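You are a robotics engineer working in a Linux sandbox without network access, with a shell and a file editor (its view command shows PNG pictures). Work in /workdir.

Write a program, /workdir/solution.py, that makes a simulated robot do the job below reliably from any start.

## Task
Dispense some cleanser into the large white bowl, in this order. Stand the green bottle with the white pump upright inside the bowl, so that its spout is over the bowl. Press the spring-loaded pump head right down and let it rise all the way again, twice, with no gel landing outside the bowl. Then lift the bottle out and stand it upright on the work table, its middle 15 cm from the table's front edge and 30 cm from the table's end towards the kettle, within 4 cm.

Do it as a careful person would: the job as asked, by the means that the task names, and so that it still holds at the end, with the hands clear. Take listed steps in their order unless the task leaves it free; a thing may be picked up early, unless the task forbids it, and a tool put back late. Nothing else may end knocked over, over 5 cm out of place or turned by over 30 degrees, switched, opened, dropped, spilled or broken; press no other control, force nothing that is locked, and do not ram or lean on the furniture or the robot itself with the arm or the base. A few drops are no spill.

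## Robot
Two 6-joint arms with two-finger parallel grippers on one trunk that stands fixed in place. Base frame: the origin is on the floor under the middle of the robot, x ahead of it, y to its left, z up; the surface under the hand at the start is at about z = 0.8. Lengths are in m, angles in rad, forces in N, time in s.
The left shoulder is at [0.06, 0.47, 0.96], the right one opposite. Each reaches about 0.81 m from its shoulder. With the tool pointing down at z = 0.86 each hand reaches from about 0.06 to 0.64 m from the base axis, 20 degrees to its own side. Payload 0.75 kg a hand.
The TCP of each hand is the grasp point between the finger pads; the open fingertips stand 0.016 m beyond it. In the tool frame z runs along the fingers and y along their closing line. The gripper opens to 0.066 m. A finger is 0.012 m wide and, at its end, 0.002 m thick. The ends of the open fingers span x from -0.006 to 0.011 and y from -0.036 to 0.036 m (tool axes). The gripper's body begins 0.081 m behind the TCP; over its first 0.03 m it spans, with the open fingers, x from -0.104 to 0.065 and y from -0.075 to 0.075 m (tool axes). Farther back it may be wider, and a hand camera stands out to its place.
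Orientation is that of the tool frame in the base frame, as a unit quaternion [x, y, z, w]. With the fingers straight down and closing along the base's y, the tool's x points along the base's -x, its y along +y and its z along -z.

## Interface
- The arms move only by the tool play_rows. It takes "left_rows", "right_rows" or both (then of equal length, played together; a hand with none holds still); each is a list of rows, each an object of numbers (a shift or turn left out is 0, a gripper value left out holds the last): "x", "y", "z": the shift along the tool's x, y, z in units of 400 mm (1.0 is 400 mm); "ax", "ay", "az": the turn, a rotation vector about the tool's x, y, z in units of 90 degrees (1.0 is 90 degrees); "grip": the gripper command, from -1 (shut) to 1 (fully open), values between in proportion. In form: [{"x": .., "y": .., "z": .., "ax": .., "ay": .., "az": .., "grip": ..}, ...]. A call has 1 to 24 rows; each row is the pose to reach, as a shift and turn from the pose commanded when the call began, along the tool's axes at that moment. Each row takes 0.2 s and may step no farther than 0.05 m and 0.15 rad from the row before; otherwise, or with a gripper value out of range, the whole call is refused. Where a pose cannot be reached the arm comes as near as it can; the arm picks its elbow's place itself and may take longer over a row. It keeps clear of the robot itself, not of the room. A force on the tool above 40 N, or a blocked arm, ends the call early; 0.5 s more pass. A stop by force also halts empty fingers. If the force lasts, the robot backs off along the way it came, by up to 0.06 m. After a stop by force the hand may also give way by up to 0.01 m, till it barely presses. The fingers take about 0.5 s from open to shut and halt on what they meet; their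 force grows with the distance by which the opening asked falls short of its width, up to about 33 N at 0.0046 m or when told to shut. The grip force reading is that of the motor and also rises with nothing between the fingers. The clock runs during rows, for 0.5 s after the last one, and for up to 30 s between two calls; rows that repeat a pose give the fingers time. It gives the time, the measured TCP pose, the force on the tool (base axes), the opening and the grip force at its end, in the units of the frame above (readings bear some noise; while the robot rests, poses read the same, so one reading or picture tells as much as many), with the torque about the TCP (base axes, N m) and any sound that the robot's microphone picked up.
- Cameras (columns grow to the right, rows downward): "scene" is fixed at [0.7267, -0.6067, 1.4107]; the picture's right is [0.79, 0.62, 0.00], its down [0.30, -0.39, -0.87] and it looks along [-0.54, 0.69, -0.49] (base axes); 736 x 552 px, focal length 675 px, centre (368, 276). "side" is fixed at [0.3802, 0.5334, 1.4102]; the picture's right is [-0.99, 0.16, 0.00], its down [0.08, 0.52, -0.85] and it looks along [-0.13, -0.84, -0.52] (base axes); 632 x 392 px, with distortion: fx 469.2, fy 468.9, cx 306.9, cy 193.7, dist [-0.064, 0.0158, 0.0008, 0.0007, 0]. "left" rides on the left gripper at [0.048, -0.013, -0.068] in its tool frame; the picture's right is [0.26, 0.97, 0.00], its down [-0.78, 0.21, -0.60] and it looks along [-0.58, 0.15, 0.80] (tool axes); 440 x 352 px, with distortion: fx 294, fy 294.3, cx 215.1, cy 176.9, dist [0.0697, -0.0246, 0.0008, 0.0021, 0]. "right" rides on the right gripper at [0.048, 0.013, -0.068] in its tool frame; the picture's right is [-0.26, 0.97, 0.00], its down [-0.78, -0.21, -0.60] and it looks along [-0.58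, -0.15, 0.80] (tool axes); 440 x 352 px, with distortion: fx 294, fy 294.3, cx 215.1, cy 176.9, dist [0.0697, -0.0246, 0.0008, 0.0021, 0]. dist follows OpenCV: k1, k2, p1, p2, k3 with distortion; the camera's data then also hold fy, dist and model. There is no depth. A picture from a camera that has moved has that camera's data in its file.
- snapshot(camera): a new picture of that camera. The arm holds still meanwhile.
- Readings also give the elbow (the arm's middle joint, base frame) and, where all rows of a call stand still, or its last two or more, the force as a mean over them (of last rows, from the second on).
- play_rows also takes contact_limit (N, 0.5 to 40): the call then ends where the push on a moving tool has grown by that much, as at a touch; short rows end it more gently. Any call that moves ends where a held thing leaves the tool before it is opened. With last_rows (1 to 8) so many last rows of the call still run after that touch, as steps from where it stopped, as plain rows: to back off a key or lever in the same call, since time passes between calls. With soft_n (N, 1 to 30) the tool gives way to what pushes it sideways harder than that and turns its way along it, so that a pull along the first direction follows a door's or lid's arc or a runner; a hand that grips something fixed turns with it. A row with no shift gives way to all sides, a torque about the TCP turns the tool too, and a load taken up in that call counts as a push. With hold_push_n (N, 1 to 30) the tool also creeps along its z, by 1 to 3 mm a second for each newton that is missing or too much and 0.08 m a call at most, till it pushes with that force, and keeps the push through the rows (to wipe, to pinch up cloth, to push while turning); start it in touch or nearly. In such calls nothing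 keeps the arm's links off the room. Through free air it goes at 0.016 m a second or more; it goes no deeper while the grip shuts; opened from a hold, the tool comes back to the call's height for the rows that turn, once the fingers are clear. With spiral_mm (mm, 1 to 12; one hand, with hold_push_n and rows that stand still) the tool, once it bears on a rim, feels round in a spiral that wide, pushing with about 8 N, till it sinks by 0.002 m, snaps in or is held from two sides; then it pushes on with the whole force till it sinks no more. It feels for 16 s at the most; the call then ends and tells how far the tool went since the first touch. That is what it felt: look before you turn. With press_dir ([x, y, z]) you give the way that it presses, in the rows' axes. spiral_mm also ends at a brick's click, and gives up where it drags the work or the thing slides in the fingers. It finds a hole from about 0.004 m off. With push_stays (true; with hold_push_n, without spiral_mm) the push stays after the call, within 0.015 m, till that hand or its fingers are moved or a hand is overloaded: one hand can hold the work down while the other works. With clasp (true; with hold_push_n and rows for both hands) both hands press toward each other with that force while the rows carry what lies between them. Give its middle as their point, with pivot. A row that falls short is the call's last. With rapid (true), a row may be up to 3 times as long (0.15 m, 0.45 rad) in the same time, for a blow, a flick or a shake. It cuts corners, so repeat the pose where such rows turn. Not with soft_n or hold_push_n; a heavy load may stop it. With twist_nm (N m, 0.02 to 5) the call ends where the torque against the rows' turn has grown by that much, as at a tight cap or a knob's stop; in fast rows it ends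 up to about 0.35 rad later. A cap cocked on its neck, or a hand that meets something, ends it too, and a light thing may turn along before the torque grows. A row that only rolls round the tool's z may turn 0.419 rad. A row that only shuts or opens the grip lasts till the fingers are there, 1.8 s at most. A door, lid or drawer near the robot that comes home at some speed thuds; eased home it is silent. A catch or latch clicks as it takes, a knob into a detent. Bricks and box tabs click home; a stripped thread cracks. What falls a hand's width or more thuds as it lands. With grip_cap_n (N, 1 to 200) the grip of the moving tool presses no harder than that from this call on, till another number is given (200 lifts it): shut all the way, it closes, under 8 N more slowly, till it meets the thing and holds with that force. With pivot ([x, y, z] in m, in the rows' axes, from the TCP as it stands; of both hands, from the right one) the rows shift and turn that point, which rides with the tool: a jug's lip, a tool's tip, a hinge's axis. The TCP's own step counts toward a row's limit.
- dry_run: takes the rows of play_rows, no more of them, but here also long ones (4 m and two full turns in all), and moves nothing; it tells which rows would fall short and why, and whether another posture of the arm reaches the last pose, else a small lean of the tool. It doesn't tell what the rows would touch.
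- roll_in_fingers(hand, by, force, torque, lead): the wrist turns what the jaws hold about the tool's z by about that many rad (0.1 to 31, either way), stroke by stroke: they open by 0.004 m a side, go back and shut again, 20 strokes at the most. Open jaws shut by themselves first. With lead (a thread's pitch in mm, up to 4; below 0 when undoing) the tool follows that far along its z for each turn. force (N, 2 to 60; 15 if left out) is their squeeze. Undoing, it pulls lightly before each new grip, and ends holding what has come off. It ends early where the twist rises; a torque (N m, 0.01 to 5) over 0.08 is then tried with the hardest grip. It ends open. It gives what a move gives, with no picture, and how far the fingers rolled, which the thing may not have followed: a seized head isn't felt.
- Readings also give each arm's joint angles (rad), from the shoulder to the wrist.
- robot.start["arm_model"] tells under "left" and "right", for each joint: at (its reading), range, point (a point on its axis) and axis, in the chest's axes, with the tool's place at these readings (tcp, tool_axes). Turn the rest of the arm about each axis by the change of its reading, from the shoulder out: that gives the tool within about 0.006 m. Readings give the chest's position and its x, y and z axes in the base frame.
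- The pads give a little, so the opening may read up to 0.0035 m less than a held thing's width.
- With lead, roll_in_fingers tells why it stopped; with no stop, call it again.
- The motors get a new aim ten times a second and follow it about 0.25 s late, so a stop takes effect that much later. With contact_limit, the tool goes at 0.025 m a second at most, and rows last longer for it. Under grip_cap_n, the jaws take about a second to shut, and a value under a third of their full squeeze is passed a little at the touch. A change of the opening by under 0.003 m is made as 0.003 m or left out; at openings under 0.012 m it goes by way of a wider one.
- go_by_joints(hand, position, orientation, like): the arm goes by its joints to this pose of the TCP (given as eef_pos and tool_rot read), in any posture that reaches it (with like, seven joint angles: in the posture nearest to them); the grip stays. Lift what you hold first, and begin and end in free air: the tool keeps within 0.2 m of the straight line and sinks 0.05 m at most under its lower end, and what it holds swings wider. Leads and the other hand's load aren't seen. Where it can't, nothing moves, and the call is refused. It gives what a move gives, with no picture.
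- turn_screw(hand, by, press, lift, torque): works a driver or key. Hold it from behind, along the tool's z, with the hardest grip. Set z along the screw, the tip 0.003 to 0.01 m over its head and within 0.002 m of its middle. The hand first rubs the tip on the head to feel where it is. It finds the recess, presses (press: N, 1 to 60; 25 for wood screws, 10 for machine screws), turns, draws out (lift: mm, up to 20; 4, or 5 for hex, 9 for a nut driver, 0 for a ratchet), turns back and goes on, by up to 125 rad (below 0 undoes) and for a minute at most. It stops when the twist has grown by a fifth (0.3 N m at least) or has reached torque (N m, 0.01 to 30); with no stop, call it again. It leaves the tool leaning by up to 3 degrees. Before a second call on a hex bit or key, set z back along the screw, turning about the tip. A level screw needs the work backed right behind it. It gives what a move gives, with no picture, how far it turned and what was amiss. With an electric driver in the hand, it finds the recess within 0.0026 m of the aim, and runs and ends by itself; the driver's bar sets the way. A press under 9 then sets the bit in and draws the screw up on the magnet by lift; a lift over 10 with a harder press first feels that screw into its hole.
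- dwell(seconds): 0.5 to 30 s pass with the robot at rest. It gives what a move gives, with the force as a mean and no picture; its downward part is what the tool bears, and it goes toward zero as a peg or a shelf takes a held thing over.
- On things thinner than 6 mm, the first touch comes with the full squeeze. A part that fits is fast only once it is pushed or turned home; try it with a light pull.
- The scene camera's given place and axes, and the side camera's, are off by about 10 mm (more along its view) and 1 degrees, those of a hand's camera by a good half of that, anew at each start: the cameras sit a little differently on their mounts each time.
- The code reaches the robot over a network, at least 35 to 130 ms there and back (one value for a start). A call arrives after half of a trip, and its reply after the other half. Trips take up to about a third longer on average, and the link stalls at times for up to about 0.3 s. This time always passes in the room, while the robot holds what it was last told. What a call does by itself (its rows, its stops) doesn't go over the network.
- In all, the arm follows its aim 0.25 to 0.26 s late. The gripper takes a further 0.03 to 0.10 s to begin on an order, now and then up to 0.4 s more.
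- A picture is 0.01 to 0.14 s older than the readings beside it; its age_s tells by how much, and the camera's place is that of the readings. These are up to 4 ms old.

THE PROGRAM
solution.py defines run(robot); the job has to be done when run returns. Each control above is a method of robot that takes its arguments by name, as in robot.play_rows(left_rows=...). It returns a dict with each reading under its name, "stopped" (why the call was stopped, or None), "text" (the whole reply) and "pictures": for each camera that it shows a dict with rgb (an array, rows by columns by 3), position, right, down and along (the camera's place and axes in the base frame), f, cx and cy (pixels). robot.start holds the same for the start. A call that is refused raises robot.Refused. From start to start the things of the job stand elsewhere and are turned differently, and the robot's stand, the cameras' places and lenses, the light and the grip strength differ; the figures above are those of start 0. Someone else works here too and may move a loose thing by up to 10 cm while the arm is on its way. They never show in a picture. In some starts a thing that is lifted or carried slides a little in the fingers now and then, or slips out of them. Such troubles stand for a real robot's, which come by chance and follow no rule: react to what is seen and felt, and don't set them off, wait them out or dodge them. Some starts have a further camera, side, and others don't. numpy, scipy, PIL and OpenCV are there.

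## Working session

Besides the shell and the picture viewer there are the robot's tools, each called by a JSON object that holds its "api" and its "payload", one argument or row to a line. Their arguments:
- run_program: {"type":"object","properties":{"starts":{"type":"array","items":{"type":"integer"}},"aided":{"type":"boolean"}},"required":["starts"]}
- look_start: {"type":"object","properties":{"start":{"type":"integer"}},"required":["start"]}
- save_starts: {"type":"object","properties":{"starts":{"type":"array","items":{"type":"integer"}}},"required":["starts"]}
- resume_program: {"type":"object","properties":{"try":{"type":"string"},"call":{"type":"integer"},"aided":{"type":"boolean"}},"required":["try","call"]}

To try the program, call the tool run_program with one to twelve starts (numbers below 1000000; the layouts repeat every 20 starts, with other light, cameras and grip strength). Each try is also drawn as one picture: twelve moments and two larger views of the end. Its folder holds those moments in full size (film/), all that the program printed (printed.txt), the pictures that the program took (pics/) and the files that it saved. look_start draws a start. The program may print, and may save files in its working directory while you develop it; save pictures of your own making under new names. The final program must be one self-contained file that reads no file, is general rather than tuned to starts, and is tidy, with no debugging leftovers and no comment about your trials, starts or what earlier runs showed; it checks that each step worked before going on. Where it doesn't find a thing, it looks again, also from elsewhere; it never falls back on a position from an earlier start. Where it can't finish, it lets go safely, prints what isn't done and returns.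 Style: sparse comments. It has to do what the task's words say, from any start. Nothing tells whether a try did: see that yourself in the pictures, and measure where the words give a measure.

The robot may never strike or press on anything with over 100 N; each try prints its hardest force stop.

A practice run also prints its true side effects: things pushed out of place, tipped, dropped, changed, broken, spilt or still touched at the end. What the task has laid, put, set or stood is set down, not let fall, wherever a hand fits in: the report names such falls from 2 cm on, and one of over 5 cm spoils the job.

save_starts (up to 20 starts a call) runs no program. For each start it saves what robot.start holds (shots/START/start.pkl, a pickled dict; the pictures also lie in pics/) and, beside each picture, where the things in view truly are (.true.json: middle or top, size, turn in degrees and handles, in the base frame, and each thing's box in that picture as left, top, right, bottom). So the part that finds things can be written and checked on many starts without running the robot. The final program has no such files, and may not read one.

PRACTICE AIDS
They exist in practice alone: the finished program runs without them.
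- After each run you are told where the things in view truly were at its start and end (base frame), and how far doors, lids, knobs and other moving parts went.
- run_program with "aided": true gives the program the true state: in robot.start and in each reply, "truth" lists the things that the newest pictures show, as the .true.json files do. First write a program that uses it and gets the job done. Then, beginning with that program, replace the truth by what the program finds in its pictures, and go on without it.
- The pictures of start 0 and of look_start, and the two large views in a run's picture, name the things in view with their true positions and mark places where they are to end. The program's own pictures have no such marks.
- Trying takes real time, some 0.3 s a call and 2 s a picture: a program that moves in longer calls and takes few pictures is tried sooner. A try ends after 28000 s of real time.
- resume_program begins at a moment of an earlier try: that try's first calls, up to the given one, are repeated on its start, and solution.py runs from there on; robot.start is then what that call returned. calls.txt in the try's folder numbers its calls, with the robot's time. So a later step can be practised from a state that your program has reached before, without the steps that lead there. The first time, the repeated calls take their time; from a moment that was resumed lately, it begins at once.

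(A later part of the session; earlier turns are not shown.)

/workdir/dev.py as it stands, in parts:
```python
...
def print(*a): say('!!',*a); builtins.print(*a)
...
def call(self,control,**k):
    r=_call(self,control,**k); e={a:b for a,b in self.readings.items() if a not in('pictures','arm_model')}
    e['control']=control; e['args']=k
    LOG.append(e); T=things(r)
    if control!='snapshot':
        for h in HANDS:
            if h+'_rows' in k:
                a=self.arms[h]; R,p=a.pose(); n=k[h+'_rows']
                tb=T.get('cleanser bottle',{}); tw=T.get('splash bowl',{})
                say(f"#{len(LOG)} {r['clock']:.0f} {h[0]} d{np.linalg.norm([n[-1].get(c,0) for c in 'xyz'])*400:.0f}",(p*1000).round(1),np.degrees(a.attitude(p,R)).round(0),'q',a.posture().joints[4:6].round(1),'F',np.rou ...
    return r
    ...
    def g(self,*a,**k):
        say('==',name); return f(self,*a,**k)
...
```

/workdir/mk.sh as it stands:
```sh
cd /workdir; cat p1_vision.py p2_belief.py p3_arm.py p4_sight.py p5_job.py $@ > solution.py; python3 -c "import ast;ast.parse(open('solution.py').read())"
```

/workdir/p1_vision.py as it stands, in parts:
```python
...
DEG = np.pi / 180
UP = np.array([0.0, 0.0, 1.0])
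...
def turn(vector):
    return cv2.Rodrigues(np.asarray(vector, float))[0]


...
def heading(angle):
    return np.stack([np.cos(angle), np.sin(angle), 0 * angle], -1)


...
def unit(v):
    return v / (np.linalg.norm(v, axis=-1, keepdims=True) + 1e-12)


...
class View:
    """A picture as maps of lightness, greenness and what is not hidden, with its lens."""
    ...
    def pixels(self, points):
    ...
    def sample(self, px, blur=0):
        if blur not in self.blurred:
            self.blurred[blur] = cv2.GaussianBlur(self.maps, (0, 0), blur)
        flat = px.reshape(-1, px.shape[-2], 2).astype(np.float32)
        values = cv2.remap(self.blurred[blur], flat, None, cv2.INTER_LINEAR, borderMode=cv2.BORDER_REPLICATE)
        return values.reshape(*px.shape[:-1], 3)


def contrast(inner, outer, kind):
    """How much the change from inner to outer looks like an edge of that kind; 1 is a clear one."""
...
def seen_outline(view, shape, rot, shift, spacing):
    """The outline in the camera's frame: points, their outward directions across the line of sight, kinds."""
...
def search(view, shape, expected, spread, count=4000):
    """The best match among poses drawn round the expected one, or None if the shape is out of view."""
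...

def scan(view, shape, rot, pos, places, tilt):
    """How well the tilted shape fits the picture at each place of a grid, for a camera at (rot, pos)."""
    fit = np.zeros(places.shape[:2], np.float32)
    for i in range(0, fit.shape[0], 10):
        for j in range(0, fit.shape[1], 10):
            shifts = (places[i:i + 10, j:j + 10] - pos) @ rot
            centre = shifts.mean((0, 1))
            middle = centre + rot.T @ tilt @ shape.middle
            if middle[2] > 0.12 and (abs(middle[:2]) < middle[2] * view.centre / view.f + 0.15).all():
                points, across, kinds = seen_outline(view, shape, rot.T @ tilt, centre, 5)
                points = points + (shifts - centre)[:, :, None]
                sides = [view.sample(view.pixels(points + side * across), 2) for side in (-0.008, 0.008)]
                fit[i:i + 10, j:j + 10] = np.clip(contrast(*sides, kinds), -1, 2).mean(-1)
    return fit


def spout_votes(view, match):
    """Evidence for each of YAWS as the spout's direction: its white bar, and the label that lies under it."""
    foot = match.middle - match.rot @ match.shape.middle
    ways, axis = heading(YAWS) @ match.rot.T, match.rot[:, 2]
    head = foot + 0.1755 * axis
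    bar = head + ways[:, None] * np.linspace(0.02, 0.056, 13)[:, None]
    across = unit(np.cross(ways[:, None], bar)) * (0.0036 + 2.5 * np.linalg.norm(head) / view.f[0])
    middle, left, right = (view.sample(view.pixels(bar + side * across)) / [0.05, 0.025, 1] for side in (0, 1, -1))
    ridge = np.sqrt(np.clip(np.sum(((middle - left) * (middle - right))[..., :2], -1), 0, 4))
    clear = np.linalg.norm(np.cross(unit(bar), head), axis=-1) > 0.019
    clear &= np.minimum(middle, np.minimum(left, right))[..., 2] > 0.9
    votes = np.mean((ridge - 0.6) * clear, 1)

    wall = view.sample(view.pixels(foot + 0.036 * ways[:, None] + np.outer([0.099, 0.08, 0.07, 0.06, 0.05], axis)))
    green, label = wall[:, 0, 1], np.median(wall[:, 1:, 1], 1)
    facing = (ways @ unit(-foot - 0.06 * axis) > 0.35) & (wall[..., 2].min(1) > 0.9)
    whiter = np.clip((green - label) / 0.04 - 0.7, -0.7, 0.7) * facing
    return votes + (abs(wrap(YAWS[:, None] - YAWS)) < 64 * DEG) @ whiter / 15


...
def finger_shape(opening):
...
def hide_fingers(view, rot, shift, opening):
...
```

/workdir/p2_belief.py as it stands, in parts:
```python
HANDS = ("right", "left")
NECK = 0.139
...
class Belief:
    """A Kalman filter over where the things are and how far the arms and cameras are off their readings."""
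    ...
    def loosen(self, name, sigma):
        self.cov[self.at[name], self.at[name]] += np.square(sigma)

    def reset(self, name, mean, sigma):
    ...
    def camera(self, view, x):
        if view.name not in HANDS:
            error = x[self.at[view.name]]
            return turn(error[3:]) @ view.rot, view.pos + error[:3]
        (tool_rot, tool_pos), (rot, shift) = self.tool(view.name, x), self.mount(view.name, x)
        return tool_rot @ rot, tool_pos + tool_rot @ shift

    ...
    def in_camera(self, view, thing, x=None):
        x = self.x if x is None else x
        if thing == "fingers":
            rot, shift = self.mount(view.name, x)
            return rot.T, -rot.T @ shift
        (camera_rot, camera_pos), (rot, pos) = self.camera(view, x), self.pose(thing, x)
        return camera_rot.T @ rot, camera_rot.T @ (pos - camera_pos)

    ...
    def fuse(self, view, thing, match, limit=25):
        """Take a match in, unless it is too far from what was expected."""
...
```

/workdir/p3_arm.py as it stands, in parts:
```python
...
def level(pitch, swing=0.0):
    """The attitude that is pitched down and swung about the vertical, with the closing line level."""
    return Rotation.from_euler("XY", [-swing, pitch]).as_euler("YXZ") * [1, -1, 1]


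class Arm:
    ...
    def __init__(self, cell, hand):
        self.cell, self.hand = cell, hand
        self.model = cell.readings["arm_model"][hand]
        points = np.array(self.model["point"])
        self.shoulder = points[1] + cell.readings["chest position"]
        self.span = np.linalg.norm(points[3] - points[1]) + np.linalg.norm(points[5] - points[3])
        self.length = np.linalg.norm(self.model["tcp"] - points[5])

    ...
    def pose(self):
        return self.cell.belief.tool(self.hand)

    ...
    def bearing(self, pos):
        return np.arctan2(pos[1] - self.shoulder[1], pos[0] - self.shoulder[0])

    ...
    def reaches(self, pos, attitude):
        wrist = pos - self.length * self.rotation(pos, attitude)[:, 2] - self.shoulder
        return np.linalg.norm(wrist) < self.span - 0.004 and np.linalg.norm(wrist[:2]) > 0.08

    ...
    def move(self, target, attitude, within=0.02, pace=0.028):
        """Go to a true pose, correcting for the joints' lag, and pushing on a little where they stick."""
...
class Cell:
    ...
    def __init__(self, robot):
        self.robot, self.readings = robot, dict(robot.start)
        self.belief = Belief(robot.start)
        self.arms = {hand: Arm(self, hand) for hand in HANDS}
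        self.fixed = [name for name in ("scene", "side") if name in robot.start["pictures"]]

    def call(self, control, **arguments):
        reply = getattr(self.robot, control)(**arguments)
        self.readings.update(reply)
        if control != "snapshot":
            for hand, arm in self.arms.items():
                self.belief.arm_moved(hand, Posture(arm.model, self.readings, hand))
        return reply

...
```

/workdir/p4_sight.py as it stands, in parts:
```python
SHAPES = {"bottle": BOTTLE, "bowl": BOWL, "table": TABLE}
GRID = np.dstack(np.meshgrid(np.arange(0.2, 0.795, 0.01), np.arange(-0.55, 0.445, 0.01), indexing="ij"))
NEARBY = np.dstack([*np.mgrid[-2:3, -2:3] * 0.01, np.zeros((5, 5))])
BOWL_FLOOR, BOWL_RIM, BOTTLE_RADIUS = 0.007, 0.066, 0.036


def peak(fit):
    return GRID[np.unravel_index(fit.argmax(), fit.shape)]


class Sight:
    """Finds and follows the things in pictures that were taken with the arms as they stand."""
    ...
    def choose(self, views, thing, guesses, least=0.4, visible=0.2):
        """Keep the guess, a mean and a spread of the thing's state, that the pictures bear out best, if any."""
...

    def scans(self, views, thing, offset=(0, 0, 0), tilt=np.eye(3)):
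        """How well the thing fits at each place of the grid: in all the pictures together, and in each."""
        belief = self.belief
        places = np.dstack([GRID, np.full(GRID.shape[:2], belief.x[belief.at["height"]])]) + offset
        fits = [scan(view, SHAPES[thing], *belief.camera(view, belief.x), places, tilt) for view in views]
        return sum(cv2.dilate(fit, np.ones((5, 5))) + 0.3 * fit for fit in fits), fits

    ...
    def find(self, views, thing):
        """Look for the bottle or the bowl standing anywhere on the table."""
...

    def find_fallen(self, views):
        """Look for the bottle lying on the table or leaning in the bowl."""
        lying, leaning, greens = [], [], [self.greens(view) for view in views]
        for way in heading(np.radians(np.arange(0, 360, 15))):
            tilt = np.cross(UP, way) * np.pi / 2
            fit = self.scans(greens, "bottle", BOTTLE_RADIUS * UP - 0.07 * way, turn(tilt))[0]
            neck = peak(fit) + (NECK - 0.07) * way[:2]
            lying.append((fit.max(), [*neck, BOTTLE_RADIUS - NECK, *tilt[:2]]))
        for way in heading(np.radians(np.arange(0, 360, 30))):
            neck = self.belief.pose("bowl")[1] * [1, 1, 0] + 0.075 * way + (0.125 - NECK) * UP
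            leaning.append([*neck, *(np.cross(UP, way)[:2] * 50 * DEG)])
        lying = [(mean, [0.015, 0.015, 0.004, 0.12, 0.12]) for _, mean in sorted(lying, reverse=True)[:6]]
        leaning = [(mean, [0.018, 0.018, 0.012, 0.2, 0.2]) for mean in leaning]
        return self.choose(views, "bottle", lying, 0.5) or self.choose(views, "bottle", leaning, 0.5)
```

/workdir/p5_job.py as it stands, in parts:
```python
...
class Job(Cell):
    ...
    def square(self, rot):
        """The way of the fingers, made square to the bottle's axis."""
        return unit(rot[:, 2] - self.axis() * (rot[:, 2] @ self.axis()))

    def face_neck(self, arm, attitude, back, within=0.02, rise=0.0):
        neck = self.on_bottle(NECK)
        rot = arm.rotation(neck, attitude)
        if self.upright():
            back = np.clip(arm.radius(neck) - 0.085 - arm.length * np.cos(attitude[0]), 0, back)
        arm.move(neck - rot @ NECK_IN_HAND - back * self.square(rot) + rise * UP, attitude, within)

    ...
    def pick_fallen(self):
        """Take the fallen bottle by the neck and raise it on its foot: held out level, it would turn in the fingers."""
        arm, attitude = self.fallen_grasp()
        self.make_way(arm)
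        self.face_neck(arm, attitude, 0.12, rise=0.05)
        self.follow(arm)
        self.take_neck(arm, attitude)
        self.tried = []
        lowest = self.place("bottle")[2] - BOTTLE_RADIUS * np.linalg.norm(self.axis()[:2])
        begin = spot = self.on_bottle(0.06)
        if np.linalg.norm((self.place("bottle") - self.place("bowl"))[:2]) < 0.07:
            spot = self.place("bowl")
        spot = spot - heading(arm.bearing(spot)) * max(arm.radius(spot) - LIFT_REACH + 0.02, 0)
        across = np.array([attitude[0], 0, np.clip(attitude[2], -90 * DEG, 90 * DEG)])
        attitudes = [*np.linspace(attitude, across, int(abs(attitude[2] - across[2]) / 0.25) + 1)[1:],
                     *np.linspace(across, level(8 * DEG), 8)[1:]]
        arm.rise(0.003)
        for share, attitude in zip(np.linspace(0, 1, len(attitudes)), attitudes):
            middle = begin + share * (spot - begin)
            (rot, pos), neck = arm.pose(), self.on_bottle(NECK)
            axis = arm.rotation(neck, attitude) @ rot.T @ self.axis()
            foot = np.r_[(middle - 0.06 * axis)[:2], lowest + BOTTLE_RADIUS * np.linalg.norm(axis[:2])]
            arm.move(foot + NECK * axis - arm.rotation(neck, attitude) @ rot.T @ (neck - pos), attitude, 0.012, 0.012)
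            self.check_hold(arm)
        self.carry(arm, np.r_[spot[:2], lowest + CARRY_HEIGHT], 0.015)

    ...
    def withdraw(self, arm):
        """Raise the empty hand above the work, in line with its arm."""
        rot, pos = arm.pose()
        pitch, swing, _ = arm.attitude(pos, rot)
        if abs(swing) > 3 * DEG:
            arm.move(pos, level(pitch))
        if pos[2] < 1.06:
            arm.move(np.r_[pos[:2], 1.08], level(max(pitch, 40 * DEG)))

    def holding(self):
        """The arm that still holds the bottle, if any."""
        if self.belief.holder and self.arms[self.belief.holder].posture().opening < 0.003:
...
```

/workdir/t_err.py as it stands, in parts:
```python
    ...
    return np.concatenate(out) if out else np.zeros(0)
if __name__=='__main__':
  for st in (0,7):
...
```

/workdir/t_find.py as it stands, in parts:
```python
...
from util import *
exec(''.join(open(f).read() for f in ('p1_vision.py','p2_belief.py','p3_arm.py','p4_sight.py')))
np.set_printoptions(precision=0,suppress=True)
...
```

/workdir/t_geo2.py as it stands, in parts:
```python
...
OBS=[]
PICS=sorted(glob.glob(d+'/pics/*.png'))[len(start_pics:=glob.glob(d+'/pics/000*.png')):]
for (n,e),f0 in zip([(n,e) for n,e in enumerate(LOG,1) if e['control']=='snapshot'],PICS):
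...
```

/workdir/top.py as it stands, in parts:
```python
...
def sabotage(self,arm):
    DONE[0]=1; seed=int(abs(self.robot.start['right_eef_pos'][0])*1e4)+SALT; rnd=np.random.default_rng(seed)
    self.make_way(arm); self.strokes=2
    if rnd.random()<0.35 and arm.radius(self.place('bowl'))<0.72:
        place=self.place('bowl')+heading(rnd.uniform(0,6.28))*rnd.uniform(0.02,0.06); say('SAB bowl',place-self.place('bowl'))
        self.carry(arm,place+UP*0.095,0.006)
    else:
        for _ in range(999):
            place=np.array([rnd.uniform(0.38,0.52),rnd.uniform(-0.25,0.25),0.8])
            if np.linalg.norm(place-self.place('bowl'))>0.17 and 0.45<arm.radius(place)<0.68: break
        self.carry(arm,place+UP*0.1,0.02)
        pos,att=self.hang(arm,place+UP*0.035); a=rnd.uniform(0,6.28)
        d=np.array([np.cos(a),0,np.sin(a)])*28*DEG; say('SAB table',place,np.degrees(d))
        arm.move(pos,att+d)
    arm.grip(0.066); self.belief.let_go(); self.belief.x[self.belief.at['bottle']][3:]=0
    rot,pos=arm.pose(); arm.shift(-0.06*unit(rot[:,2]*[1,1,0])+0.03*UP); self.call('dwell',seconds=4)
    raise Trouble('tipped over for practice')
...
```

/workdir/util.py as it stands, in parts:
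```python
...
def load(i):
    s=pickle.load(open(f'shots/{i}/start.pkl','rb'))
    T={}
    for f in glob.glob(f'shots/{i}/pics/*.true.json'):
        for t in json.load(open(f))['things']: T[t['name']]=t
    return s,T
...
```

```bash
cd /workdir && for s in 0 2 4 13; do echo "--- $s"; grep -E 'SAB|FIND bottle|pick_fallen' runs/019_start$s/dev.txt; done; for s in 7 10; do echo "--- $s"; sed -n '/SAB/,$p' runs/019_start$s/dev.txt | grep -v '^#' | grep -vE 'FIND bowl|withdraw|recover|survey'| cut -c1-150 | head -48; done
```

```text
--- 0
     FIND bottle 3 True [457.7   2.9 799.4] [-0. -0.  1.] spout 12 [..5]
SAB table [ 0.4548 -0.0135  0.8   ] [10.3879  0.     26.0017]
     FIND bottle 4 True [393.3  15.2 800.8] [-0. -0.  1.] spout 357 [..21]
     FIND bottle 4 True [378.7  89.3 801.5] [-0. -0.  1.] spout 3 [..39]
--- 2
     FIND bottle 4 True [430.7   4.  800.6] [ 0. -0.  1.] spout 342 [..5]
SAB table [0.4862 0.0482 0.8   ] [-22.1874   0.      17.0798]
     FIND bottle 4 True [524.6 -39.  801. ] [-0.  0.  1.] spout 354 [..21]
     FIND bottle 4 True [380.   89.4 801.1] [ 0. -0.  1.] spout 9 [..39]
--- 4
     FIND bottle 3 True [493.1 -17.1 800. ] [-0. -0.  1.] spout 324 [..5]
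SAB table [0.4961 0.0124 0.8   ] [-14.8778   0.     -23.7203]
     FIND bottle 5 False [558.2   8.1 849.4] [0. 0. 1.] spout 324 [..21]
     FIND bottle 6 True [548.   29.4 831.4] [-0.74  0.67  0.04] spout 75 [..21]
== pick_fallen
     FIND bottle 4 True [429.3  98.5 799.4] [0. 0. 1.] spout 264 [..50]
--- 13
     FIND bottle 3 True [500.8  43.2 800.7] [-0. -0.  1.] spout 84 [..5]
SAB table [0.4045 0.0686 0.8   ] [ 0.0199  0.     28.    ]
     FIND bottle 4 True [349.8 106.1 800.7] [-0. -0.  1.] spout 81 [..21]
     FIND bottle 4 True [430.4 142.8 800.7] [-0. -0.  1.] spout 60 [..40]
--- 7
SAB table [0.3822 0.0517 0.8   ] [15.3774  0.     23.3995]
!! Trouble: tipped over for practice
     FIND bottle 6 False [409.6 109.9 863.6] [0. 0. 1.] spout 57 [..28]
     FIND bottle 6 True [498.2 -71.4 862.1] [-0.16  0.96 -0.21] spout 93 [..28]
== pick_fallen
     MISS [29] left bottle q0.12 v0.51 mis-1 [498.2 -71.4 862.1] [-9.1 55.2] spout 93
     MISS [29] left bottle q0.22 v0.42 mis-1 [498.2 -71.4 862.1] [-9.1 55.2] spout 93
!! Trouble: the bottle is not where it was
     FIND bottle 6 False [498.1 -71.5 862.2] [-0.16  0.96 -0.21] spout 93 [..33]
     FIND bottle 6 True [494.8 -73.4 858.5] [-0.12  0.98 -0.18] spout 96 [..33]
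== pick_fallen
     MISS [34] left bottle q0.17 v0.55 mis-1 [494.8 -73.4 858.5] [-7.1 55.9] spout 96
     MISS [34] left bottle q0.18 v0.55 mis-1 [494.8 -73.4 858.5] [-7.1 55.9] spout 96
!! Trouble: the bottle is not where it was
     FIND bottle 6 False [494.  -73.1 858.4] [-0.12  0.98 -0.18] spout 96 [..38]
     FIND bottle 6 True [495.9 -72.9 859.2] [-0.15  0.97 -0.19] spout 93 [..38]
== pick_fallen
     MISS [39] left bottle q0.01 v0.32 mis-1 [495.9 -72.9 859.2] [-8.8 55.5] spout 93
     MISS [39] left bottle q0.05 v0.29 mis-1 [495.9 -72.9 859.2] [-8.8 55.5] spout 93
!! Trouble: the bottle is not where it was
!! Trouble: the left hand fell 0.053 m short
!! Trouble: the left hand fell 0.037 m short
     FIND bottle 6 False [495.3 -72.5 859.1] [-0.15  0.97 -0.19] spout 93 [..43]
     FIND bottle 6 True [477.   35.5 839.7] [ 0.2  -0.98  0.09] spout 18 [..43]
== pick_fallen
     see [44] right bottle q0.78 v0.48 mis6 [476.5  35.  839.3] [ 10.9 -55.9] spout 18
== take_neck
     see [45] right bottle q0.68 v0.49 mis4 [476.   34.5 839.3] [ 10.8 -55.9] spout 18
     see [46] right bottle q0.74 v0.50 mis12 [476.9  34.8 837.8] [ 10.3 -55.8] spout 18
     MISS [47] right bottle q0.86 v0.52 mis40 [476.9  34.8 837.8] [ 10.3 -55.8] spout 18
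     see [47] right bottle q0.87 v0.52 mis7 [473.6  31.1 837.6] [  9.9 -55.9] spout 18
     MISS [48] right bottle q0.81 v0.43 mis106 [473.6  31.1 837.6] [  9.9 -55.9] spout 18
     see [48] right bottle q0.84 v0.43 mis24 [467.8  27.6 841.6] [ 11. -56.] spout 18
     see [49] right bottle q0.77 v0.41 mis8 [469.3  28.3 842.7] [ 13.1 -55.6] inhand [2.1 0.  8.9] [ 1.9 -0.4]
     MISS [50] right bottle q0.80 v0.41 mis38 [448.   18.4 850.1] [ 36.3 -44.3] inhand [2.1 0.  8.9] [ 1.9 -0.4]
     see [50] right bottle q0.81 v0.40 mis2 [453.7  21.9 837.9] [ 33.9 -45.7] inhand [ 2.2 -0.1  8.7] [ 0.5 -6.1]
     see [51] right bottle q0.79 v0.41 mis1 [436.4   5.  834.7] [ 42.7 -36.3] inhand [ 2.1 -0.2  8.9] [ 0.2 -5.7]
     see [52] right bottle q0.78 v0.41 mis9 [435.9   0.9 834.1] [ 44.6 -29.3] inhand [ 2.6 -0.1  8.6] [ 0.  -7.6]
     see [53] right bottle q0.72 v0.42 mis23 [439.4  -6.9 830.4] [ 41.8 -21.4] inhand [ 3.  -0.1  8.2] [ -0.1 -10.8]
     see [54] right bottle q0.73 v0.42 mis3 [448.6 -13.7 829.4] [ 35.2 -15.4] inhand [ 2.8 -0.1  8.4] [  0.1 -12. ]
     see [55] right bottle q0.72 v0.42 mis1 [455.4 -20.9 824. ] [25.  -9.3] inhand [ 2.4 -0.1  8.9] [  0.4 -12.2]
     see [56] right bottle q0.79 v0.42 mis1 [471.4 -21.1 817.7] [11.5 -6. ] inhand [ 1.9 -0.1  9.4] [  0.3 -12.6]
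     see [57] right bottle q0.85 v0.42 mis0 [485.8 -22.6 813.3] [-4.2 -3.7] inhand [ 1.9 -0.1  9.2] [  0.2 -12.9]
     see [58] right bottle q0.80 v0.42 mis1 [484.  -31.4 906.8] [0.1 0.2] inhand [ 1.6 -0.1  9.6] [  0.2 -12.9]
== put
     see [59] right bottle q0.82 v0.42 mis0 [412.5   4.  907.8] [-1.  -0.4] inhand [ 1.6 -0.1  9.6] [  0.3 -13. ]
     see [60] right bottle q0.84 v0.42 mis0 [405.3   0.9 837.9] [0.5 0.3] inhand [ 1.5 -0.1  9.8] [  0.2 -13. ]
== set_down
--- 10
SAB bowl [0.014  0.0328 0.    ]
     see [17] left bottle q0.76 v0.41 mis1 [381.1 -39.4 894.8] [-0.6  0.3] inhand [ 4.5 -0.3  0.4] [ -0.1 -14.8]
!! Trouble: tipped over for practice
     FIND bottle 5 False [383.  -39.5 903.2] [0. 0. 1.] spout 264 [..21]
     FIND bottle 6 True [417.3 -21.2 873. ] [-0.68 -0.69 -0.25] spout 285 [..21]
== pick_fallen
     MISS [22] right bottle q0.34 v0.62 mis-1 [417.3 -21.2 873. ] [-39.2 -39.3] spout 285
     MISS [22] right bottle q0.29 v0.76 mis-1 [417.3 -21.2 873. ] [-39.2 -39.3] spout 285
!! Trouble: the bottle is not where it was
     FIND bottle 5 False [418.1 -20.7 873.3] [-0.68 -0.69 -0.25] spout 285 [..26]
     FIND bottle 6 True [ 326.6 -125.9  808.9] [0.65 0.73 0.21] spout 255 [..26]
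== pick_fallen
     MISS [27] right bottle q0.20 v0.46 mis-1 [ 326.6 -125.9  808.9] [37.3 41.7] spout 255
     MISS [27] right bottle q0.84 v0.55 mis43 [ 326.6 -125.9  808.9] [37.3 41.7] spout 255
!! Trouble: the bottle is not where it was
     FIND bottle 5 False [ 326.  -126.6  809.1] [0.65 0.73 0.21] spout 255 [..31]
     FIND bottle 6 True [418.3 -21.8 872.8] [-0.69 -0.67 -0.26] spout 189 [..31]
== pick_fallen
     MISS [32] right bottle q0.34 v0.49 mis-1 [418.3 -21.8 872.8] [-39.8 -38.6] spout 189
     MISS [32] right bottle q0.32 v0.50 mis-1 [418.3 -21.8 872.8] [-39.8 -38.6] spout 189
!! Trouble: the bottle is not where it was
     FIND bottle 5 False [417.9 -22.3 872.9] [-0.69 -0.67 -0.26] spout 189 [..36]
     FIND bottle 6 True [ 327.3 -126.   809.1] [0.65 0.73 0.21] spout 255 [..36]
== pick_fallen
     MISS [37] right bottle q0.24 v0.56 mis-1 [ 327.3 -126.   809.1] [37.1 42. ] spout 255
     MISS [37] right bottle q0.76 v0.65 mis34 [ 327.3 -126.   809.1] [37.1 42. ] spout 255
!! Trouble: the bottle is not where it was
!! Trouble: the right hand fell 0.041 m short
     FIND bottle 5 False [ 328.  -125.8  809.1] [0.65 0.73 0.21] spout 255 [..41]
     FIND bottle 6 True [ 324.8 -122.   810.6] [0.69 0.7  0.2 ] spout 252 [..41]
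== pick_fallen
     MISS [42] left bottle q0.70 v0.67 mis85 [ 324.8 -122.   810.6] [39.4 40. ] spout 252
     MISS [42] left bottle q0.65 v0.67 mis49 [ 324.8 -122.   810.6] [39.4 40. ] spout 252
!! Trouble: the bottle is not where it was
== back_out
     FIND bottle 5 False [ 324.4 -122.4  810.7] [0.69 0.7  0.2 ] spout 252 [..46]
     FIND bottle 6 True [ 325.9 -122.6  810.8] [0.68 0.7  0.2 ] spout 252 [..46]
== pick_fallen
     MISS [47] left bottle q0.61 v0.67 mis65 [ 325.9 -122.6  810.8] [39.1 40.3] spout 252
     MISS [47] left bottle q0.61 v0.68 mis37 [ 325.9 -122.6  810.8] [39.1 40.3] spout 252
!! Trouble: the bottle is not where it was
!! Trouble: the left hand fell 0.043 m short
     FIND bottle 5 False [ 325.5 -123.1  810.9] [0.68 0.7  0.2 ] spout 252 [..51]
     FIND bottle 6 True [419.  -20.5 872.1] [-0.68 -0.7  -0.22] spout 267 [..51]
== pick_fallen
     MISS [52] right bottle q0.32 v0.81 mis-1 [419.  -20.5 872.1] [-39.  -39.9] spout 267
     MISS [52] right bottle q0.31 v1.00 mis-1 [419.  -20.5 872.1] [-39.  -39.9] spout 267
!! Trouble: the bottle is not where it was
```

View /workdir/runs/019_start10/film.png

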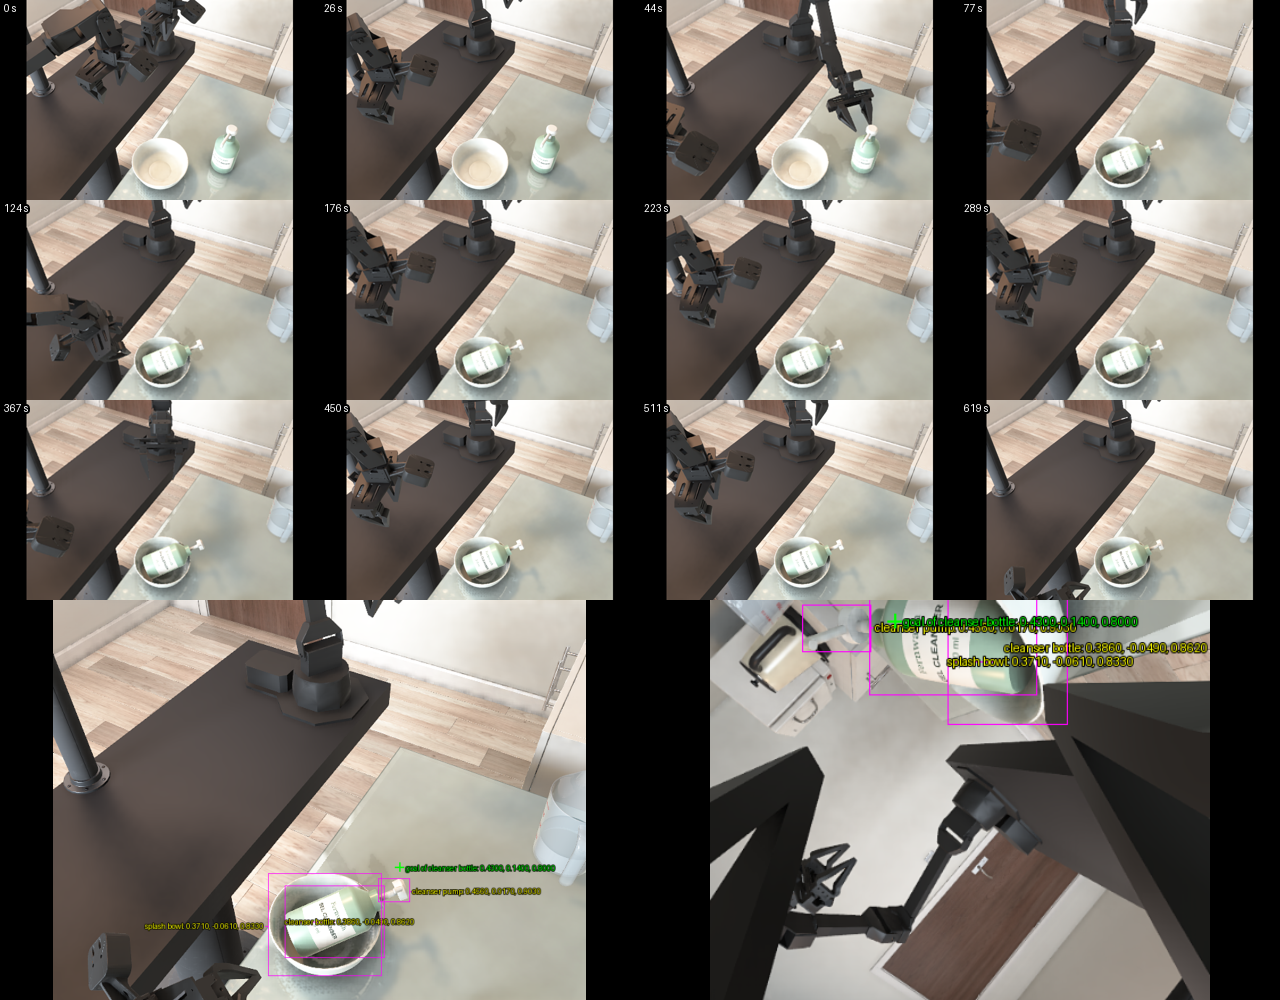

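```bash
cd /workdir && python3 - <<'E'
import pickle,numpy as np,re
np.set_printoptions(precision=2,suppress=True,linewidth=200)
for s in (7,10):
    st,LOG=pickle.load(open(f'runs/019_start{s}/log.pkl','rb'))
    L=open(f'runs/019_start{s}/dev.txt').read().split('\n')
    i=[k for k,l in enumerate(L) if 'fell' in l][0]
    for l in L[i-22:i+5]:
        m=re.match(r'#(\d+) \d+ (.)',l)
        if m:
            e=LOG[int(m[1])-1]; h={'l':'left','r':'right'}[m[2]]
            print(l.split(' q ')[0],np.array(e[h+'_joint angles']))
        else: print(l[:80])
E
```

```text
#110 286 r d158 [ 251.  -354.8 1159.1] [100.  -1.  15.] [ 0.56 -0.29  0.    1.54  0.01  2.05  0.25]
#111 292 l d243 [ 423.4  102.1 1028.9] [  87.    6. -125.] [ 0.81  0.57  0.    0.85 -0.03  1.68  2.24]
#112 294 l d42 [ 453.    83.6 1007.8] [  88.    7. -144.] [ 0.79  0.78  0.    0.54 -0.04  1.78  2.56]
     MISS [39] left bottle q0.01 v0.32 mis-1 [495.9 -72.9 859.2] [-8.8 55.5] spo
     MISS [39] left bottle q0.05 v0.29 mis-1 [495.9 -72.9 859.2] [-8.8 55.5] spo
!! Trouble: the bottle is not where it was
== recover
== withdraw
#114 296 r d0 [ 249.5 -356.  1159.1] [101.  -1.  15.] [ 0.56 -0.29  0.    1.55  0.01  2.06  0.25]
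== withdraw
#115 302 l d0 [ 454.5   83.7 1007.1] [ 90.   4. -26.] [ 0.78  0.92  0.    0.27 -0.    1.96  0.47]
#116 304 l d0 [ 453.7   83.9 1005.6] [91.  4. -1.] [0.78 0.95 0.   0.21 0.01 1.99 0.04]
#117 305 l d74 [ 453.6   84.  1004.2] [91.  4. -1.] [0.78 0.95 0.   0.21 0.01 1.99 0.04]
#118 306 l d76 [ 453.1   84.7 1001.4] [92.  4. -1.] [0.78 0.96 0.   0.2  0.01 2.   0.04]
#119 307 l d81 [ 453.2   84.7 1001.4] [92.  4. -1.] [0.78 0.96 0.   0.21 0.01 2.   0.04]
#120 307 l d81 [ 452.4   85.3 1002.6] [92.  4. -1.] [0.78 0.94 0.   0.23 0.01 1.99 0.03]
#121 308 l d79 [ 452.3   85.5 1004.5] [91.  4. -1.] [0.78 0.94 0.   0.23 0.01 1.99 0.03]
#122 309 l d77 [ 452.1   85.6 1004.1] [92.  4. -1.] [0.78 0.96 0.   0.2  0.01 2.   0.03]
#123 310 l d78 [ 452.    86.3 1006.9] [91.  4. -1.] [0.78 0.95 0.   0.2  0.   2.   0.04]
#124 311 l d75 [ 450.5   87.5 1016.6] [91.  4. -1.] [0.78 0.94 0.   0.2  0.01 2.02 0.03]
#125 312 l d66 [ 448.9   89.7 1024.8] [90.  4. -1.] [0.78 0.92 0.   0.2  0.   2.02 0.03]
#126 313 l d58 [ 448.2   90.5 1027.5] [90.  4. -1.] [0.78 0.92 0.   0.2  0.   2.03 0.03]
!! Trouble: the left hand fell 0.053 m short
== recover
== withdraw
#127 314 r d0 [ 248.5 -356.5 1159.5] [100.  -1.  15.] [ 0.56 -0.3   0.    1.55  0.01  2.06  0.25]
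== withdraw
     FIND bottle 5 False [417.9 -22.3 872.9] [-0.69 -0.67 -0.26] spout 189 [..36
     FIND bottle 6 True [ 327.3 -126.   809.1] [0.65 0.73 0.21] spout 255 [..36]
== pick_fallen
#97 289 l d159 [ 257.6  355.8 1155.5] [100.  -2. -15.] [ 0.51 -0.28  0.    1.55  0.01  2.05  0.25]
#98 292 r d274 [ 409.7  -52.  1013.7] [91.  7.  2.] [0.84 0.93 0.   0.24 0.08 2.02 0.03]
     MISS [37] right bottle q0.24 v0.56 mis-1 [ 327.3 -126.   809.1] [37.1 42. ]
     MISS [37] right bottle q0.76 v0.65 mis34 [ 327.3 -126.   809.1] [37.1 42. ]
!! Trouble: the bottle is not where it was
== recover
== withdraw
#100 293 r d0 [411.5 -52.3 990.3] [94.  3.  0.] [ 0.86  0.94  0.    0.29 -0.    2.   -0.01]
#101 294 r d24 [ 409.9  -51.4 1014.5] [91.  3.  0.] [ 0.87  0.91  0.    0.26 -0.    2.   -0.01]
#102 295 r d65 [ 409.2  -51.8 1016.9] [91.  3.  0.] [ 0.87  0.91  0.    0.25 -0.    2.01 -0.01]
#103 296 r d63 [ 406.6  -54.9 1035. ] [90.  3.  0.] [ 0.87  0.89  0.    0.24 -0.    2.02 -0.01]
#104 297 r d45 [ 407.6  -53.6 1029.5] [90.  3.  0.] [ 0.87  0.9   0.    0.24 -0.    2.02 -0.01]
#105 298 r d53 [ 407.3  -53.8 1024.3] [91.  3.  0.] [ 0.87  0.9   0.    0.26 -0.    2.02 -0.01]
#106 298 r d58 [ 406.7  -54.9 1030.3] [90.  3.  0.] [ 0.87  0.89  0.    0.25 -0.    2.02 -0.01]
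#107 299 r d52 [ 406.4  -55.  1029.9] [90.  3.  0.] [ 0.87  0.89  0.    0.25 -0.    2.02 -0.01]
#108 300 r d52 [ 404.7  -56.9 1040.5] [90.  3.  0.] [ 0.87  0.87  0.    0.24 -0.    2.03 -0.01]
#109 301 r d42 [ 404.5  -56.8 1040. ] [90.  3.  0.] [ 0.87  0.88  0.    0.23 -0.    2.04 -0.01]
#110 302 r d43 [ 403.7  -57.3 1046.1] [89.  3.  0.] [ 0.87  0.86  0.    0.24 -0.    2.04 -0.01]
#111 303 r d37 [ 404.2  -57.2 1040. ] [90.  3.  0.] [ 0.87  0.88  0.    0.23 -0.    2.05 -0.01]
!! Trouble: the right hand fell 0.041 m short
== recover
== withdraw
#112 303 r d40 [ 404.   -57.4 1035.4] [91.  3.  0.] [ 0.87  0.87  0.    0.26 -0.    2.03 -0.01]
#113 304 r d45 [ 402.7  -58.5 1038.7] [91.  3.  0.] [ 0.87  0.87  0.    0.26 -0.    2.04 -0.01]
```

```bash
cd /workdir && python3 - <<'E'
s=open('p2_belief.py').read()
s=s.replace('''        self.cov[self.at[name], self.at[name]] += np.square(sigma)
''','''        """Add doubt: a spread for each number, or rows of changes that go together."""
        rows = np.diag(sigma) if np.ndim(sigma) == 1 else np.array(sigma)
        self.cov[np.ix_(self.at[name], self.at[name])] += rows.T @ rows
''')
open('p2_belief.py','w').write(s)
s=open('p4_sight.py').read()
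a=s.index('    def find_fallen')
s=s[:a]+'''    def find_fallen(self, views):
        """Look for the bottle lying on the table or leaning in the bowl."""
        greens, guesses = [self.greens(view) for view in views], []
        in_bowl = np.linalg.norm(GRID - self.belief.pose("bowl")[1][:2], axis=2) < 0.045
        for way, (lean, height, doubt) in product(heading(np.radians(np.arange(0, 360, 15))), FALLEN):
            pivot = np.cross(UP, way)
            axis = turn(pivot * lean)[:, 2]
            fit = self.scans(greens, "bottle", height * UP - 0.07 * axis, turn(pivot * lean))[0]
            fit = np.where(in_bowl == (height > BOTTLE_RADIUS), fit, 0)
            neck = np.r_[peak(fit), height] + (NECK - 0.07) * axis
            sigma = [[0.012, 0, 0, 0, 0], [0, 0.012, 0, 0, 0], [0, 0, 0.001 + 0.05 * doubt, 0, 0],
                     doubt * np.r_[0.07 * np.cross(pivot, axis), pivot[:2]],
                     0.13 * np.r_[0.07 * np.cross(UP, axis), -lean * way[:2]]]
            guesses.append((fit.max(), [*(neck - NECK * UP), *(lean * pivot[:2])], sigma))
        return self.choose(views, "bottle", [guess[1:] for guess in sorted(guesses, key=lambda g: -g[0])[:8]], 0.5)
'''
s=s.replace('''BOTTLE_RADIUS = 0.007, 0.066, 0.036
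''','''BOTTLE_RADIUS = 0.007, 0.066, 0.036

# How a fallen bottle rests, on the table or in the bowl: its lean, the height of its middle, the lean's doubt.
FALLEN = [(90 * DEG, BOTTLE_RADIUS, 0.01), (67 * DEG, 0.062, 0.14), (40 * DEG, 0.075, 0.2)]
''')
open('p4_sight.py','w').write(s)
E
cat > t_fall.py <<'E'
import sys,time,pickle,glob,json
exec(''.join(open(f).read() for f in ('p1_vision.py','p2_belief.py','p3_arm.py','p4_sight.py')))
np.set_printoptions(precision=3,suppress=True)
from multiprocessing import Pool
cv2.setNumThreads(1)
def things(r):
    t=r.get('truth') or []; t=t['things'] if isinstance(t,dict) else t
    return {x['name']:x for x in t}
def pic(f):
    c=json.load(open(f[:-3]+'json')); c['rgb']=cv2.imread(f)[:,:,::-1].copy(); return c
def cases(d,maxn):
    start,LOG=pickle.load(open(d+'/log.pkl','rb')); out=[]
    for n in range(1,len(LOG)-2):
        if [e['args'].get('camera') for e in LOG[n-1:n+2]]==['right','left','scene']:
            t=[things(e).get('cleanser bottle') for e in LOG[n-1:n+3]]; t=[x for x in t if x]
            if t and t[0].get('tilt',0)>12: out.append((d,n))
    return out[:maxn]
def one(c):
    d,first=c; start,LOG=pickle.load(open(d+'/log.pkl','rb'))
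    allp=sorted(glob.glob(d+'/pics/*.png')); snaps=[n for n,e in enumerate(LOG,1) if e['control']=='snapshot']
    files=dict(zip(snaps,allp[-len(snaps):]))
    ns=[n for n in range(first,first+4) if n in files]; e=dict(LOG[ns[-1]-1]); e['arm_model']=start['arm_model']
    T={}
    for n in ns: T.update(things(LOG[n-1]))
    e['pictures']={LOG[n-1]['args']['camera']:pic(files[n]) for n in ns}
    b=Belief(e); S=Sight(b); V=[View(n,p) for n,p in e['pictures'].items()]
    for v in V:
        if v.name in HANDS:
            b.fuse(v,'fingers',b.search(v,'fingers',finger_shape(b.postures[v.name].opening))); hide_fingers(v,*b.in_camera(v,'fingers'),b.postures[v.name].opening)
    okb=S.find(V,'bowl'); up=S.find(V,'bottle'); log=[]
    _s=S.see; _r=b.reset
    def see(v,t,*a):
        r=_s(v,t,*a); log[-1][1]+=r; return r
    def reset(n,m,s): log.append([f'{np.degrees(np.arctan2(-m[3],m[4])):.0f}/{np.degrees(np.hypot(m[3],m[4])):.0f}',0]); _r(n,m,s)
    S.see=see; b.reset=reset
    t=time.time(); ok=S.find_fallen(V); R,p=b.pose('bottle'); c=np.array(T['cleanser bottle']['centre']); ax=unit(np.array(T['cleanser pump']['centre'])-c)
    return f"{d[5:]} #{first} bowl{okb:d} upright{up:d} fallen{ok:d} err{((p+0.071*R[:,2]-c)*1000).round()} ang{np.degrees(np.arccos(ax@R[:,2])):.0f} true {np.degrees(np.arctan2(ax[1],ax[0])):.0f}/{T['cleanser bottle']['tilt']:.0f} z{c[2]} {time.time()-t:.0f}s | "+' '.join(f'{a}:{s:.1f}' for a,s in log)
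if __name__=='__main__':
    C=[c for d in sys.argv[2:] for c in cases(d,int(sys.argv[1]))]
    with Pool(4) as p:
        for r in p.imap(one,C): print(r)
E
nproc; OMP_NUM_THREADS=1 python3 t_fall.py 3 runs/018_start32 runs/019_start{4,7,10}
```

```text
2
018_start32 #3 bowl1 upright0 fallen1 err[2. 6. 1.] ang4 true 78/90 z0.836 161s | 75/90:1.0 -105/90:0.2 90/90:1.0 60/90:0.7 45/90:0.0 -90/90:0.2 -165/90:0.0 15/90:0.0
018_start32 #9 bowl1 upright0 fallen1 err[-6. -1.  1.] ang4 true 78/90 z0.836 153s | 75/90:0.7 -165/90:0.0 90/90:0.6 -105/90:0.2 -150/90:0.0 165/90:0.0 15/90:0.0 150/90:0.0
018_start32 #15 bowl1 upright0 fallen1 err[ 1. -0.  1.] ang4 true 78/90 z0.836 155s | 75/90:1.3 -105/90:0.2 90/90:1.3 60/90:1.3 -90/90:0.2 -150/90:0.0 -120/90:0.2 180/90:0.0
019_start4 #47 bowl1 upright0 fallen1 err[ 1. -0.  0.] ang5 true 132/90 z0.836 161s | 135/90:1.6 150/90:1.6 -45/90:0.3 120/90:1.3 -30/90:0.3 -60/90:0.3 -15/90:0.4 165/90:0.9
019_start7 #77 bowl1 upright0 fallen1 err[  4.   4. -14.] ang16 true -76/77 z0.851 145s | -75/90:0.7 105/90:0.0 -90/90:0.5 90/90:0.0 -60/90:0.7 120/90:0.3 75/90:0.2 -105/90:0.2
019_start7 #91 bowl1 upright0 fallen1 err[  4.  15. -14.] ang15 true -76/77 z0.851 153s | -75/90:0.8 105/90:0.2 -60/90:0.7 -90/90:0.6 90/90:0.2 120/90:0.4 -105/90:0.2 75/90:0.7
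019_start7 #106 bowl1 upright0 fallen1 err[  5.  12. -14.] ang16 true -76/77 z0.851 152s | -75/90:0.8 105/90:0.2 -60/90:0.7 -90/90:0.6 90/90:0.2 120/90:0.7 -105/90:0.5 75/90:0.8
019_start10 #45 bowl1 upright0 fallen1 err[-0.  6.  2.] ang6 true 43/71 z0.862 158s | 45/67:2.0 60/40:0.4 60/67:2.0 30/40:0.6 30/67:2.0 45/40:2.0 75/40:0.3 75/67:2.0
019_start10 #59 bowl1 upright0 fallen1 err[5. 5. 2.] ang5 true 43/71 z0.862 77s | 45/67:2.1 60/40:1.2 45/40:1.7 60/67:2.1 30/40:1.0 45/90:0.6 30/67:2.1 -135/67:0.2
019_start10 #72 bowl1 upright0 fallen1 err[10.  6.  3.] ang5 true 43/71 z0.862 74s | 45/67:2.0 60/40:1.8 60/67:2.0 45/40:2.1 30/40:0.6 30/67:2.0 75/67:1.2 75/40:0.3
```

```bash
cd /workdir && python3 - <<'E'
s=open('p4_sight.py').read()
s=s.replace("(90 * DEG, BOTTLE_RADIUS, 0.01)","(90 * DEG, BOTTLE_RADIUS, 0.1)")
s=s.replace('''[0, 0, 0.001 + 0.05 * doubt, 0, 0],
                     doubt * np.r_[0.07 * np.cross''','''[0, 0, 0.3 * (height - 0.033), 0, 0],
                     doubt * np.r_[NECK * np.cross''')
s=s.replace('''            fit = self.scans(greens, "bottle", height * UP - 0.07 * axis, turn(pivot * lean))[0]
            fit = np.where(in_bowl == (height > BOTTLE_RADIUS), fit, 0)
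''','''            offset = height * UP - 0.07 * axis
            fit = self.scans(greens, "bottle", offset, turn(pivot * lean), in_bowl == (height > BOTTLE_RADIUS))[0]
''')
s=s.replace("tilt=np.eye(3)):","tilt=np.eye(3), where=True):")
s=s.replace('''+ offset
        fits = [scan(view, SHAPES[thing], *belief.camera(view, belief.x), places, tilt) for view in views]
''','''+ offset
        fits = [scan(view, SHAPES[thing], *belief.camera(view, belief.x), places, tilt, where) for view in views]
''')
open('p4_sight.py','w').write(s)
s=open('p1_vision.py').read()
s=s.replace("def scan(view, shape, rot, pos, places, tilt):","def scan(view, shape, rot, pos, places, tilt, where=True):")
a=s.index("    fit = np.zeros(places.shape[:2], np.float32)"); b=s.index("def spout_votes")
s=s[:a]+'''    fit, where = np.zeros(places.shape[:2], np.float32), np.broadcast_to(where, places.shape[:2])
    for i, j in product(range(0, fit.shape[0], 10), range(0, fit.shape[1], 10)):
        block = np.s_[i:i + 10, j:j + 10]
        shifts = (places[block] - pos) @ rot
        centre = shifts.mean((0, 1))
        middle = centre + rot.T @ tilt @ shape.middle
        in_view = middle[2] > 0.12 and (abs(middle[:2]) < middle[2] * view.centre / view.f + 0.15).all()
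        if in_view and where[block].any():
            points, across, kinds = seen_outline(view, shape, rot.T @ tilt, centre, 5)
            points = points + (shifts - centre)[:, :, None]
            sides = [view.sample(view.pixels(points + side * across), 2) for side in (-0.008, 0.008)]
            fit[block] = np.clip(contrast(*sides, kinds), -1, 2).mean(-1) * where[block]
    return fit


'''+s[b:]
open('p1_vision.py','w').write(s)
s=open('p5_job.py').read()
s=s.replace('''        if pos[2] < 1.06:
            arm.move(np.r_[pos[:2], 1.08], level(max(pitch, 40 * DEG)))
''','''        if pos[2] < 1.06:
            attitude = level(np.clip(pitch, 40 * DEG, 65 * DEG))
            places = np.r_[pos[:2], 1.08] - np.arange(0, 0.2, 0.01)[:, None] * heading(arm.bearing(pos))
            arm.move(places[np.argmax([arm.reaches(place, attitude) for place in places])], attitude, 0.03)
''')
s=s.replace('''        self.face_neck(arm, attitude, 0.12, rise=0.05)
''','''        self.face_neck(arm, attitude, 0.12, rise=0.05)
        self.belief.loosen("bottle", [0.003, 0.003, 0.003, 0.03, 0.03])
''')
open('p5_job.py','w').write(s)
E
sed -i 's/Pool(4)/Pool(2)/' t_fall.py; OMP_NUM_THREADS=1 python3 t_fall.py 2 runs/018_start32 runs/019_start{4,7,10} | cut -c1-170; grep -n "tilt\|#" runs/019_start10/dev.txt | sed -n '/#3[0-9] /p' | head -3
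```

```text
018_start32 #3 bowl1 upright0 fallen1 err[-2.  7.  5.] ang4 true 78/90 z0.836 35s | 75/90:1.0 -105/90:0.0 90/90:1.0 60/90:0.6 45/90:0.0 -90/90:0.2 -165/90:0.0 15/90:0.0
018_start32 #9 bowl1 upright0 fallen1 err[-6. -1. -0.] ang5 true 78/90 z0.836 28s | 75/90:0.7 -165/90:0.0 90/90:0.6 -105/90:0.3 -150/90:0.0 165/90:0.0 15/90:0.0 150/90:0.
019_start4 #47 bowl1 upright0 fallen1 err[5. 9. 5.] ang7 true 132/90 z0.836 36s | 135/90:1.6 150/90:1.7 -45/90:0.3 120/90:1.3 -30/90:0.5 -60/90:0.3 -15/90:0.4 165/90:1.0
019_start7 #77 bowl1 upright0 fallen1 err[-3.  0.  1.] ang5 true -76/77 z0.851 28s | -75/90:2.1 105/90:0.3 -90/90:2.0 90/90:0.3 -60/90:1.8 120/90:0.5 75/90:0.5 -105/90:1.
019_start7 #91 bowl1 upright0 fallen1 err[-3.  4.  1.] ang5 true -76/77 z0.851 34s | -75/90:2.2 105/90:0.3 -60/90:1.9 -90/90:2.2 90/90:0.5 120/90:0.4 -105/90:2.1 75/90:0.
019_start10 #45 bowl1 upright0 fallen1 err[1. 4. 2.] ang7 true 43/71 z0.862 33s | 45/67:2.0 60/67:2.0 60/40:0.2 30/67:1.9 45/40:1.9 30/40:0.2 75/40:0.3 75/67:2.0
019_start10 #59 bowl1 upright0 fallen1 err[5. 5. 2.] ang5 true 43/71 z0.862 28s | 45/67:2.1 60/40:1.2 60/67:2.1 45/40:1.7 30/67:2.1 -135/67:0.3 30/40:0.6 75/67:2.0
31:#30 54 l d100 [ 527.7   51.4 1002.2] [17.  0.  0.] q [ 0.  -0.2] F [  1.  -1. -15.] 0.03  [0.526, 0.056, 0.93] 1 -0.0
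32:#31 56 l d41 [ 526.2   51.2 1044.8] [13.  0. -0.] q [-0.  -0.2] F [ -1.  -2. -15.] 0.03  [0.528, 0.052, 0.973] 3 -0.0
35:#33 60 l d168 [ 388.   -37.4 1042.9] [14.  1.  1.] q [ 0.1 -0.2] F [ 11. -17.  -6.] 0.03  [0.39, -0.036, 0.971] 3 -0.0
```

```bash
cd /workdir && python3 - <<'E'
s=open('top.py').read()
s=s.replace("SALT=1","SALT=2").replace("*28*DEG;","*48*DEG; d[0]=max(d[0],-25*DEG);").replace("UP*0.035","UP*0.02").replace("<0.35","<0.4")
open('top.py','w').write(s)
E
sh mk.sh dev.py top.py
```

```text
(no output)
```

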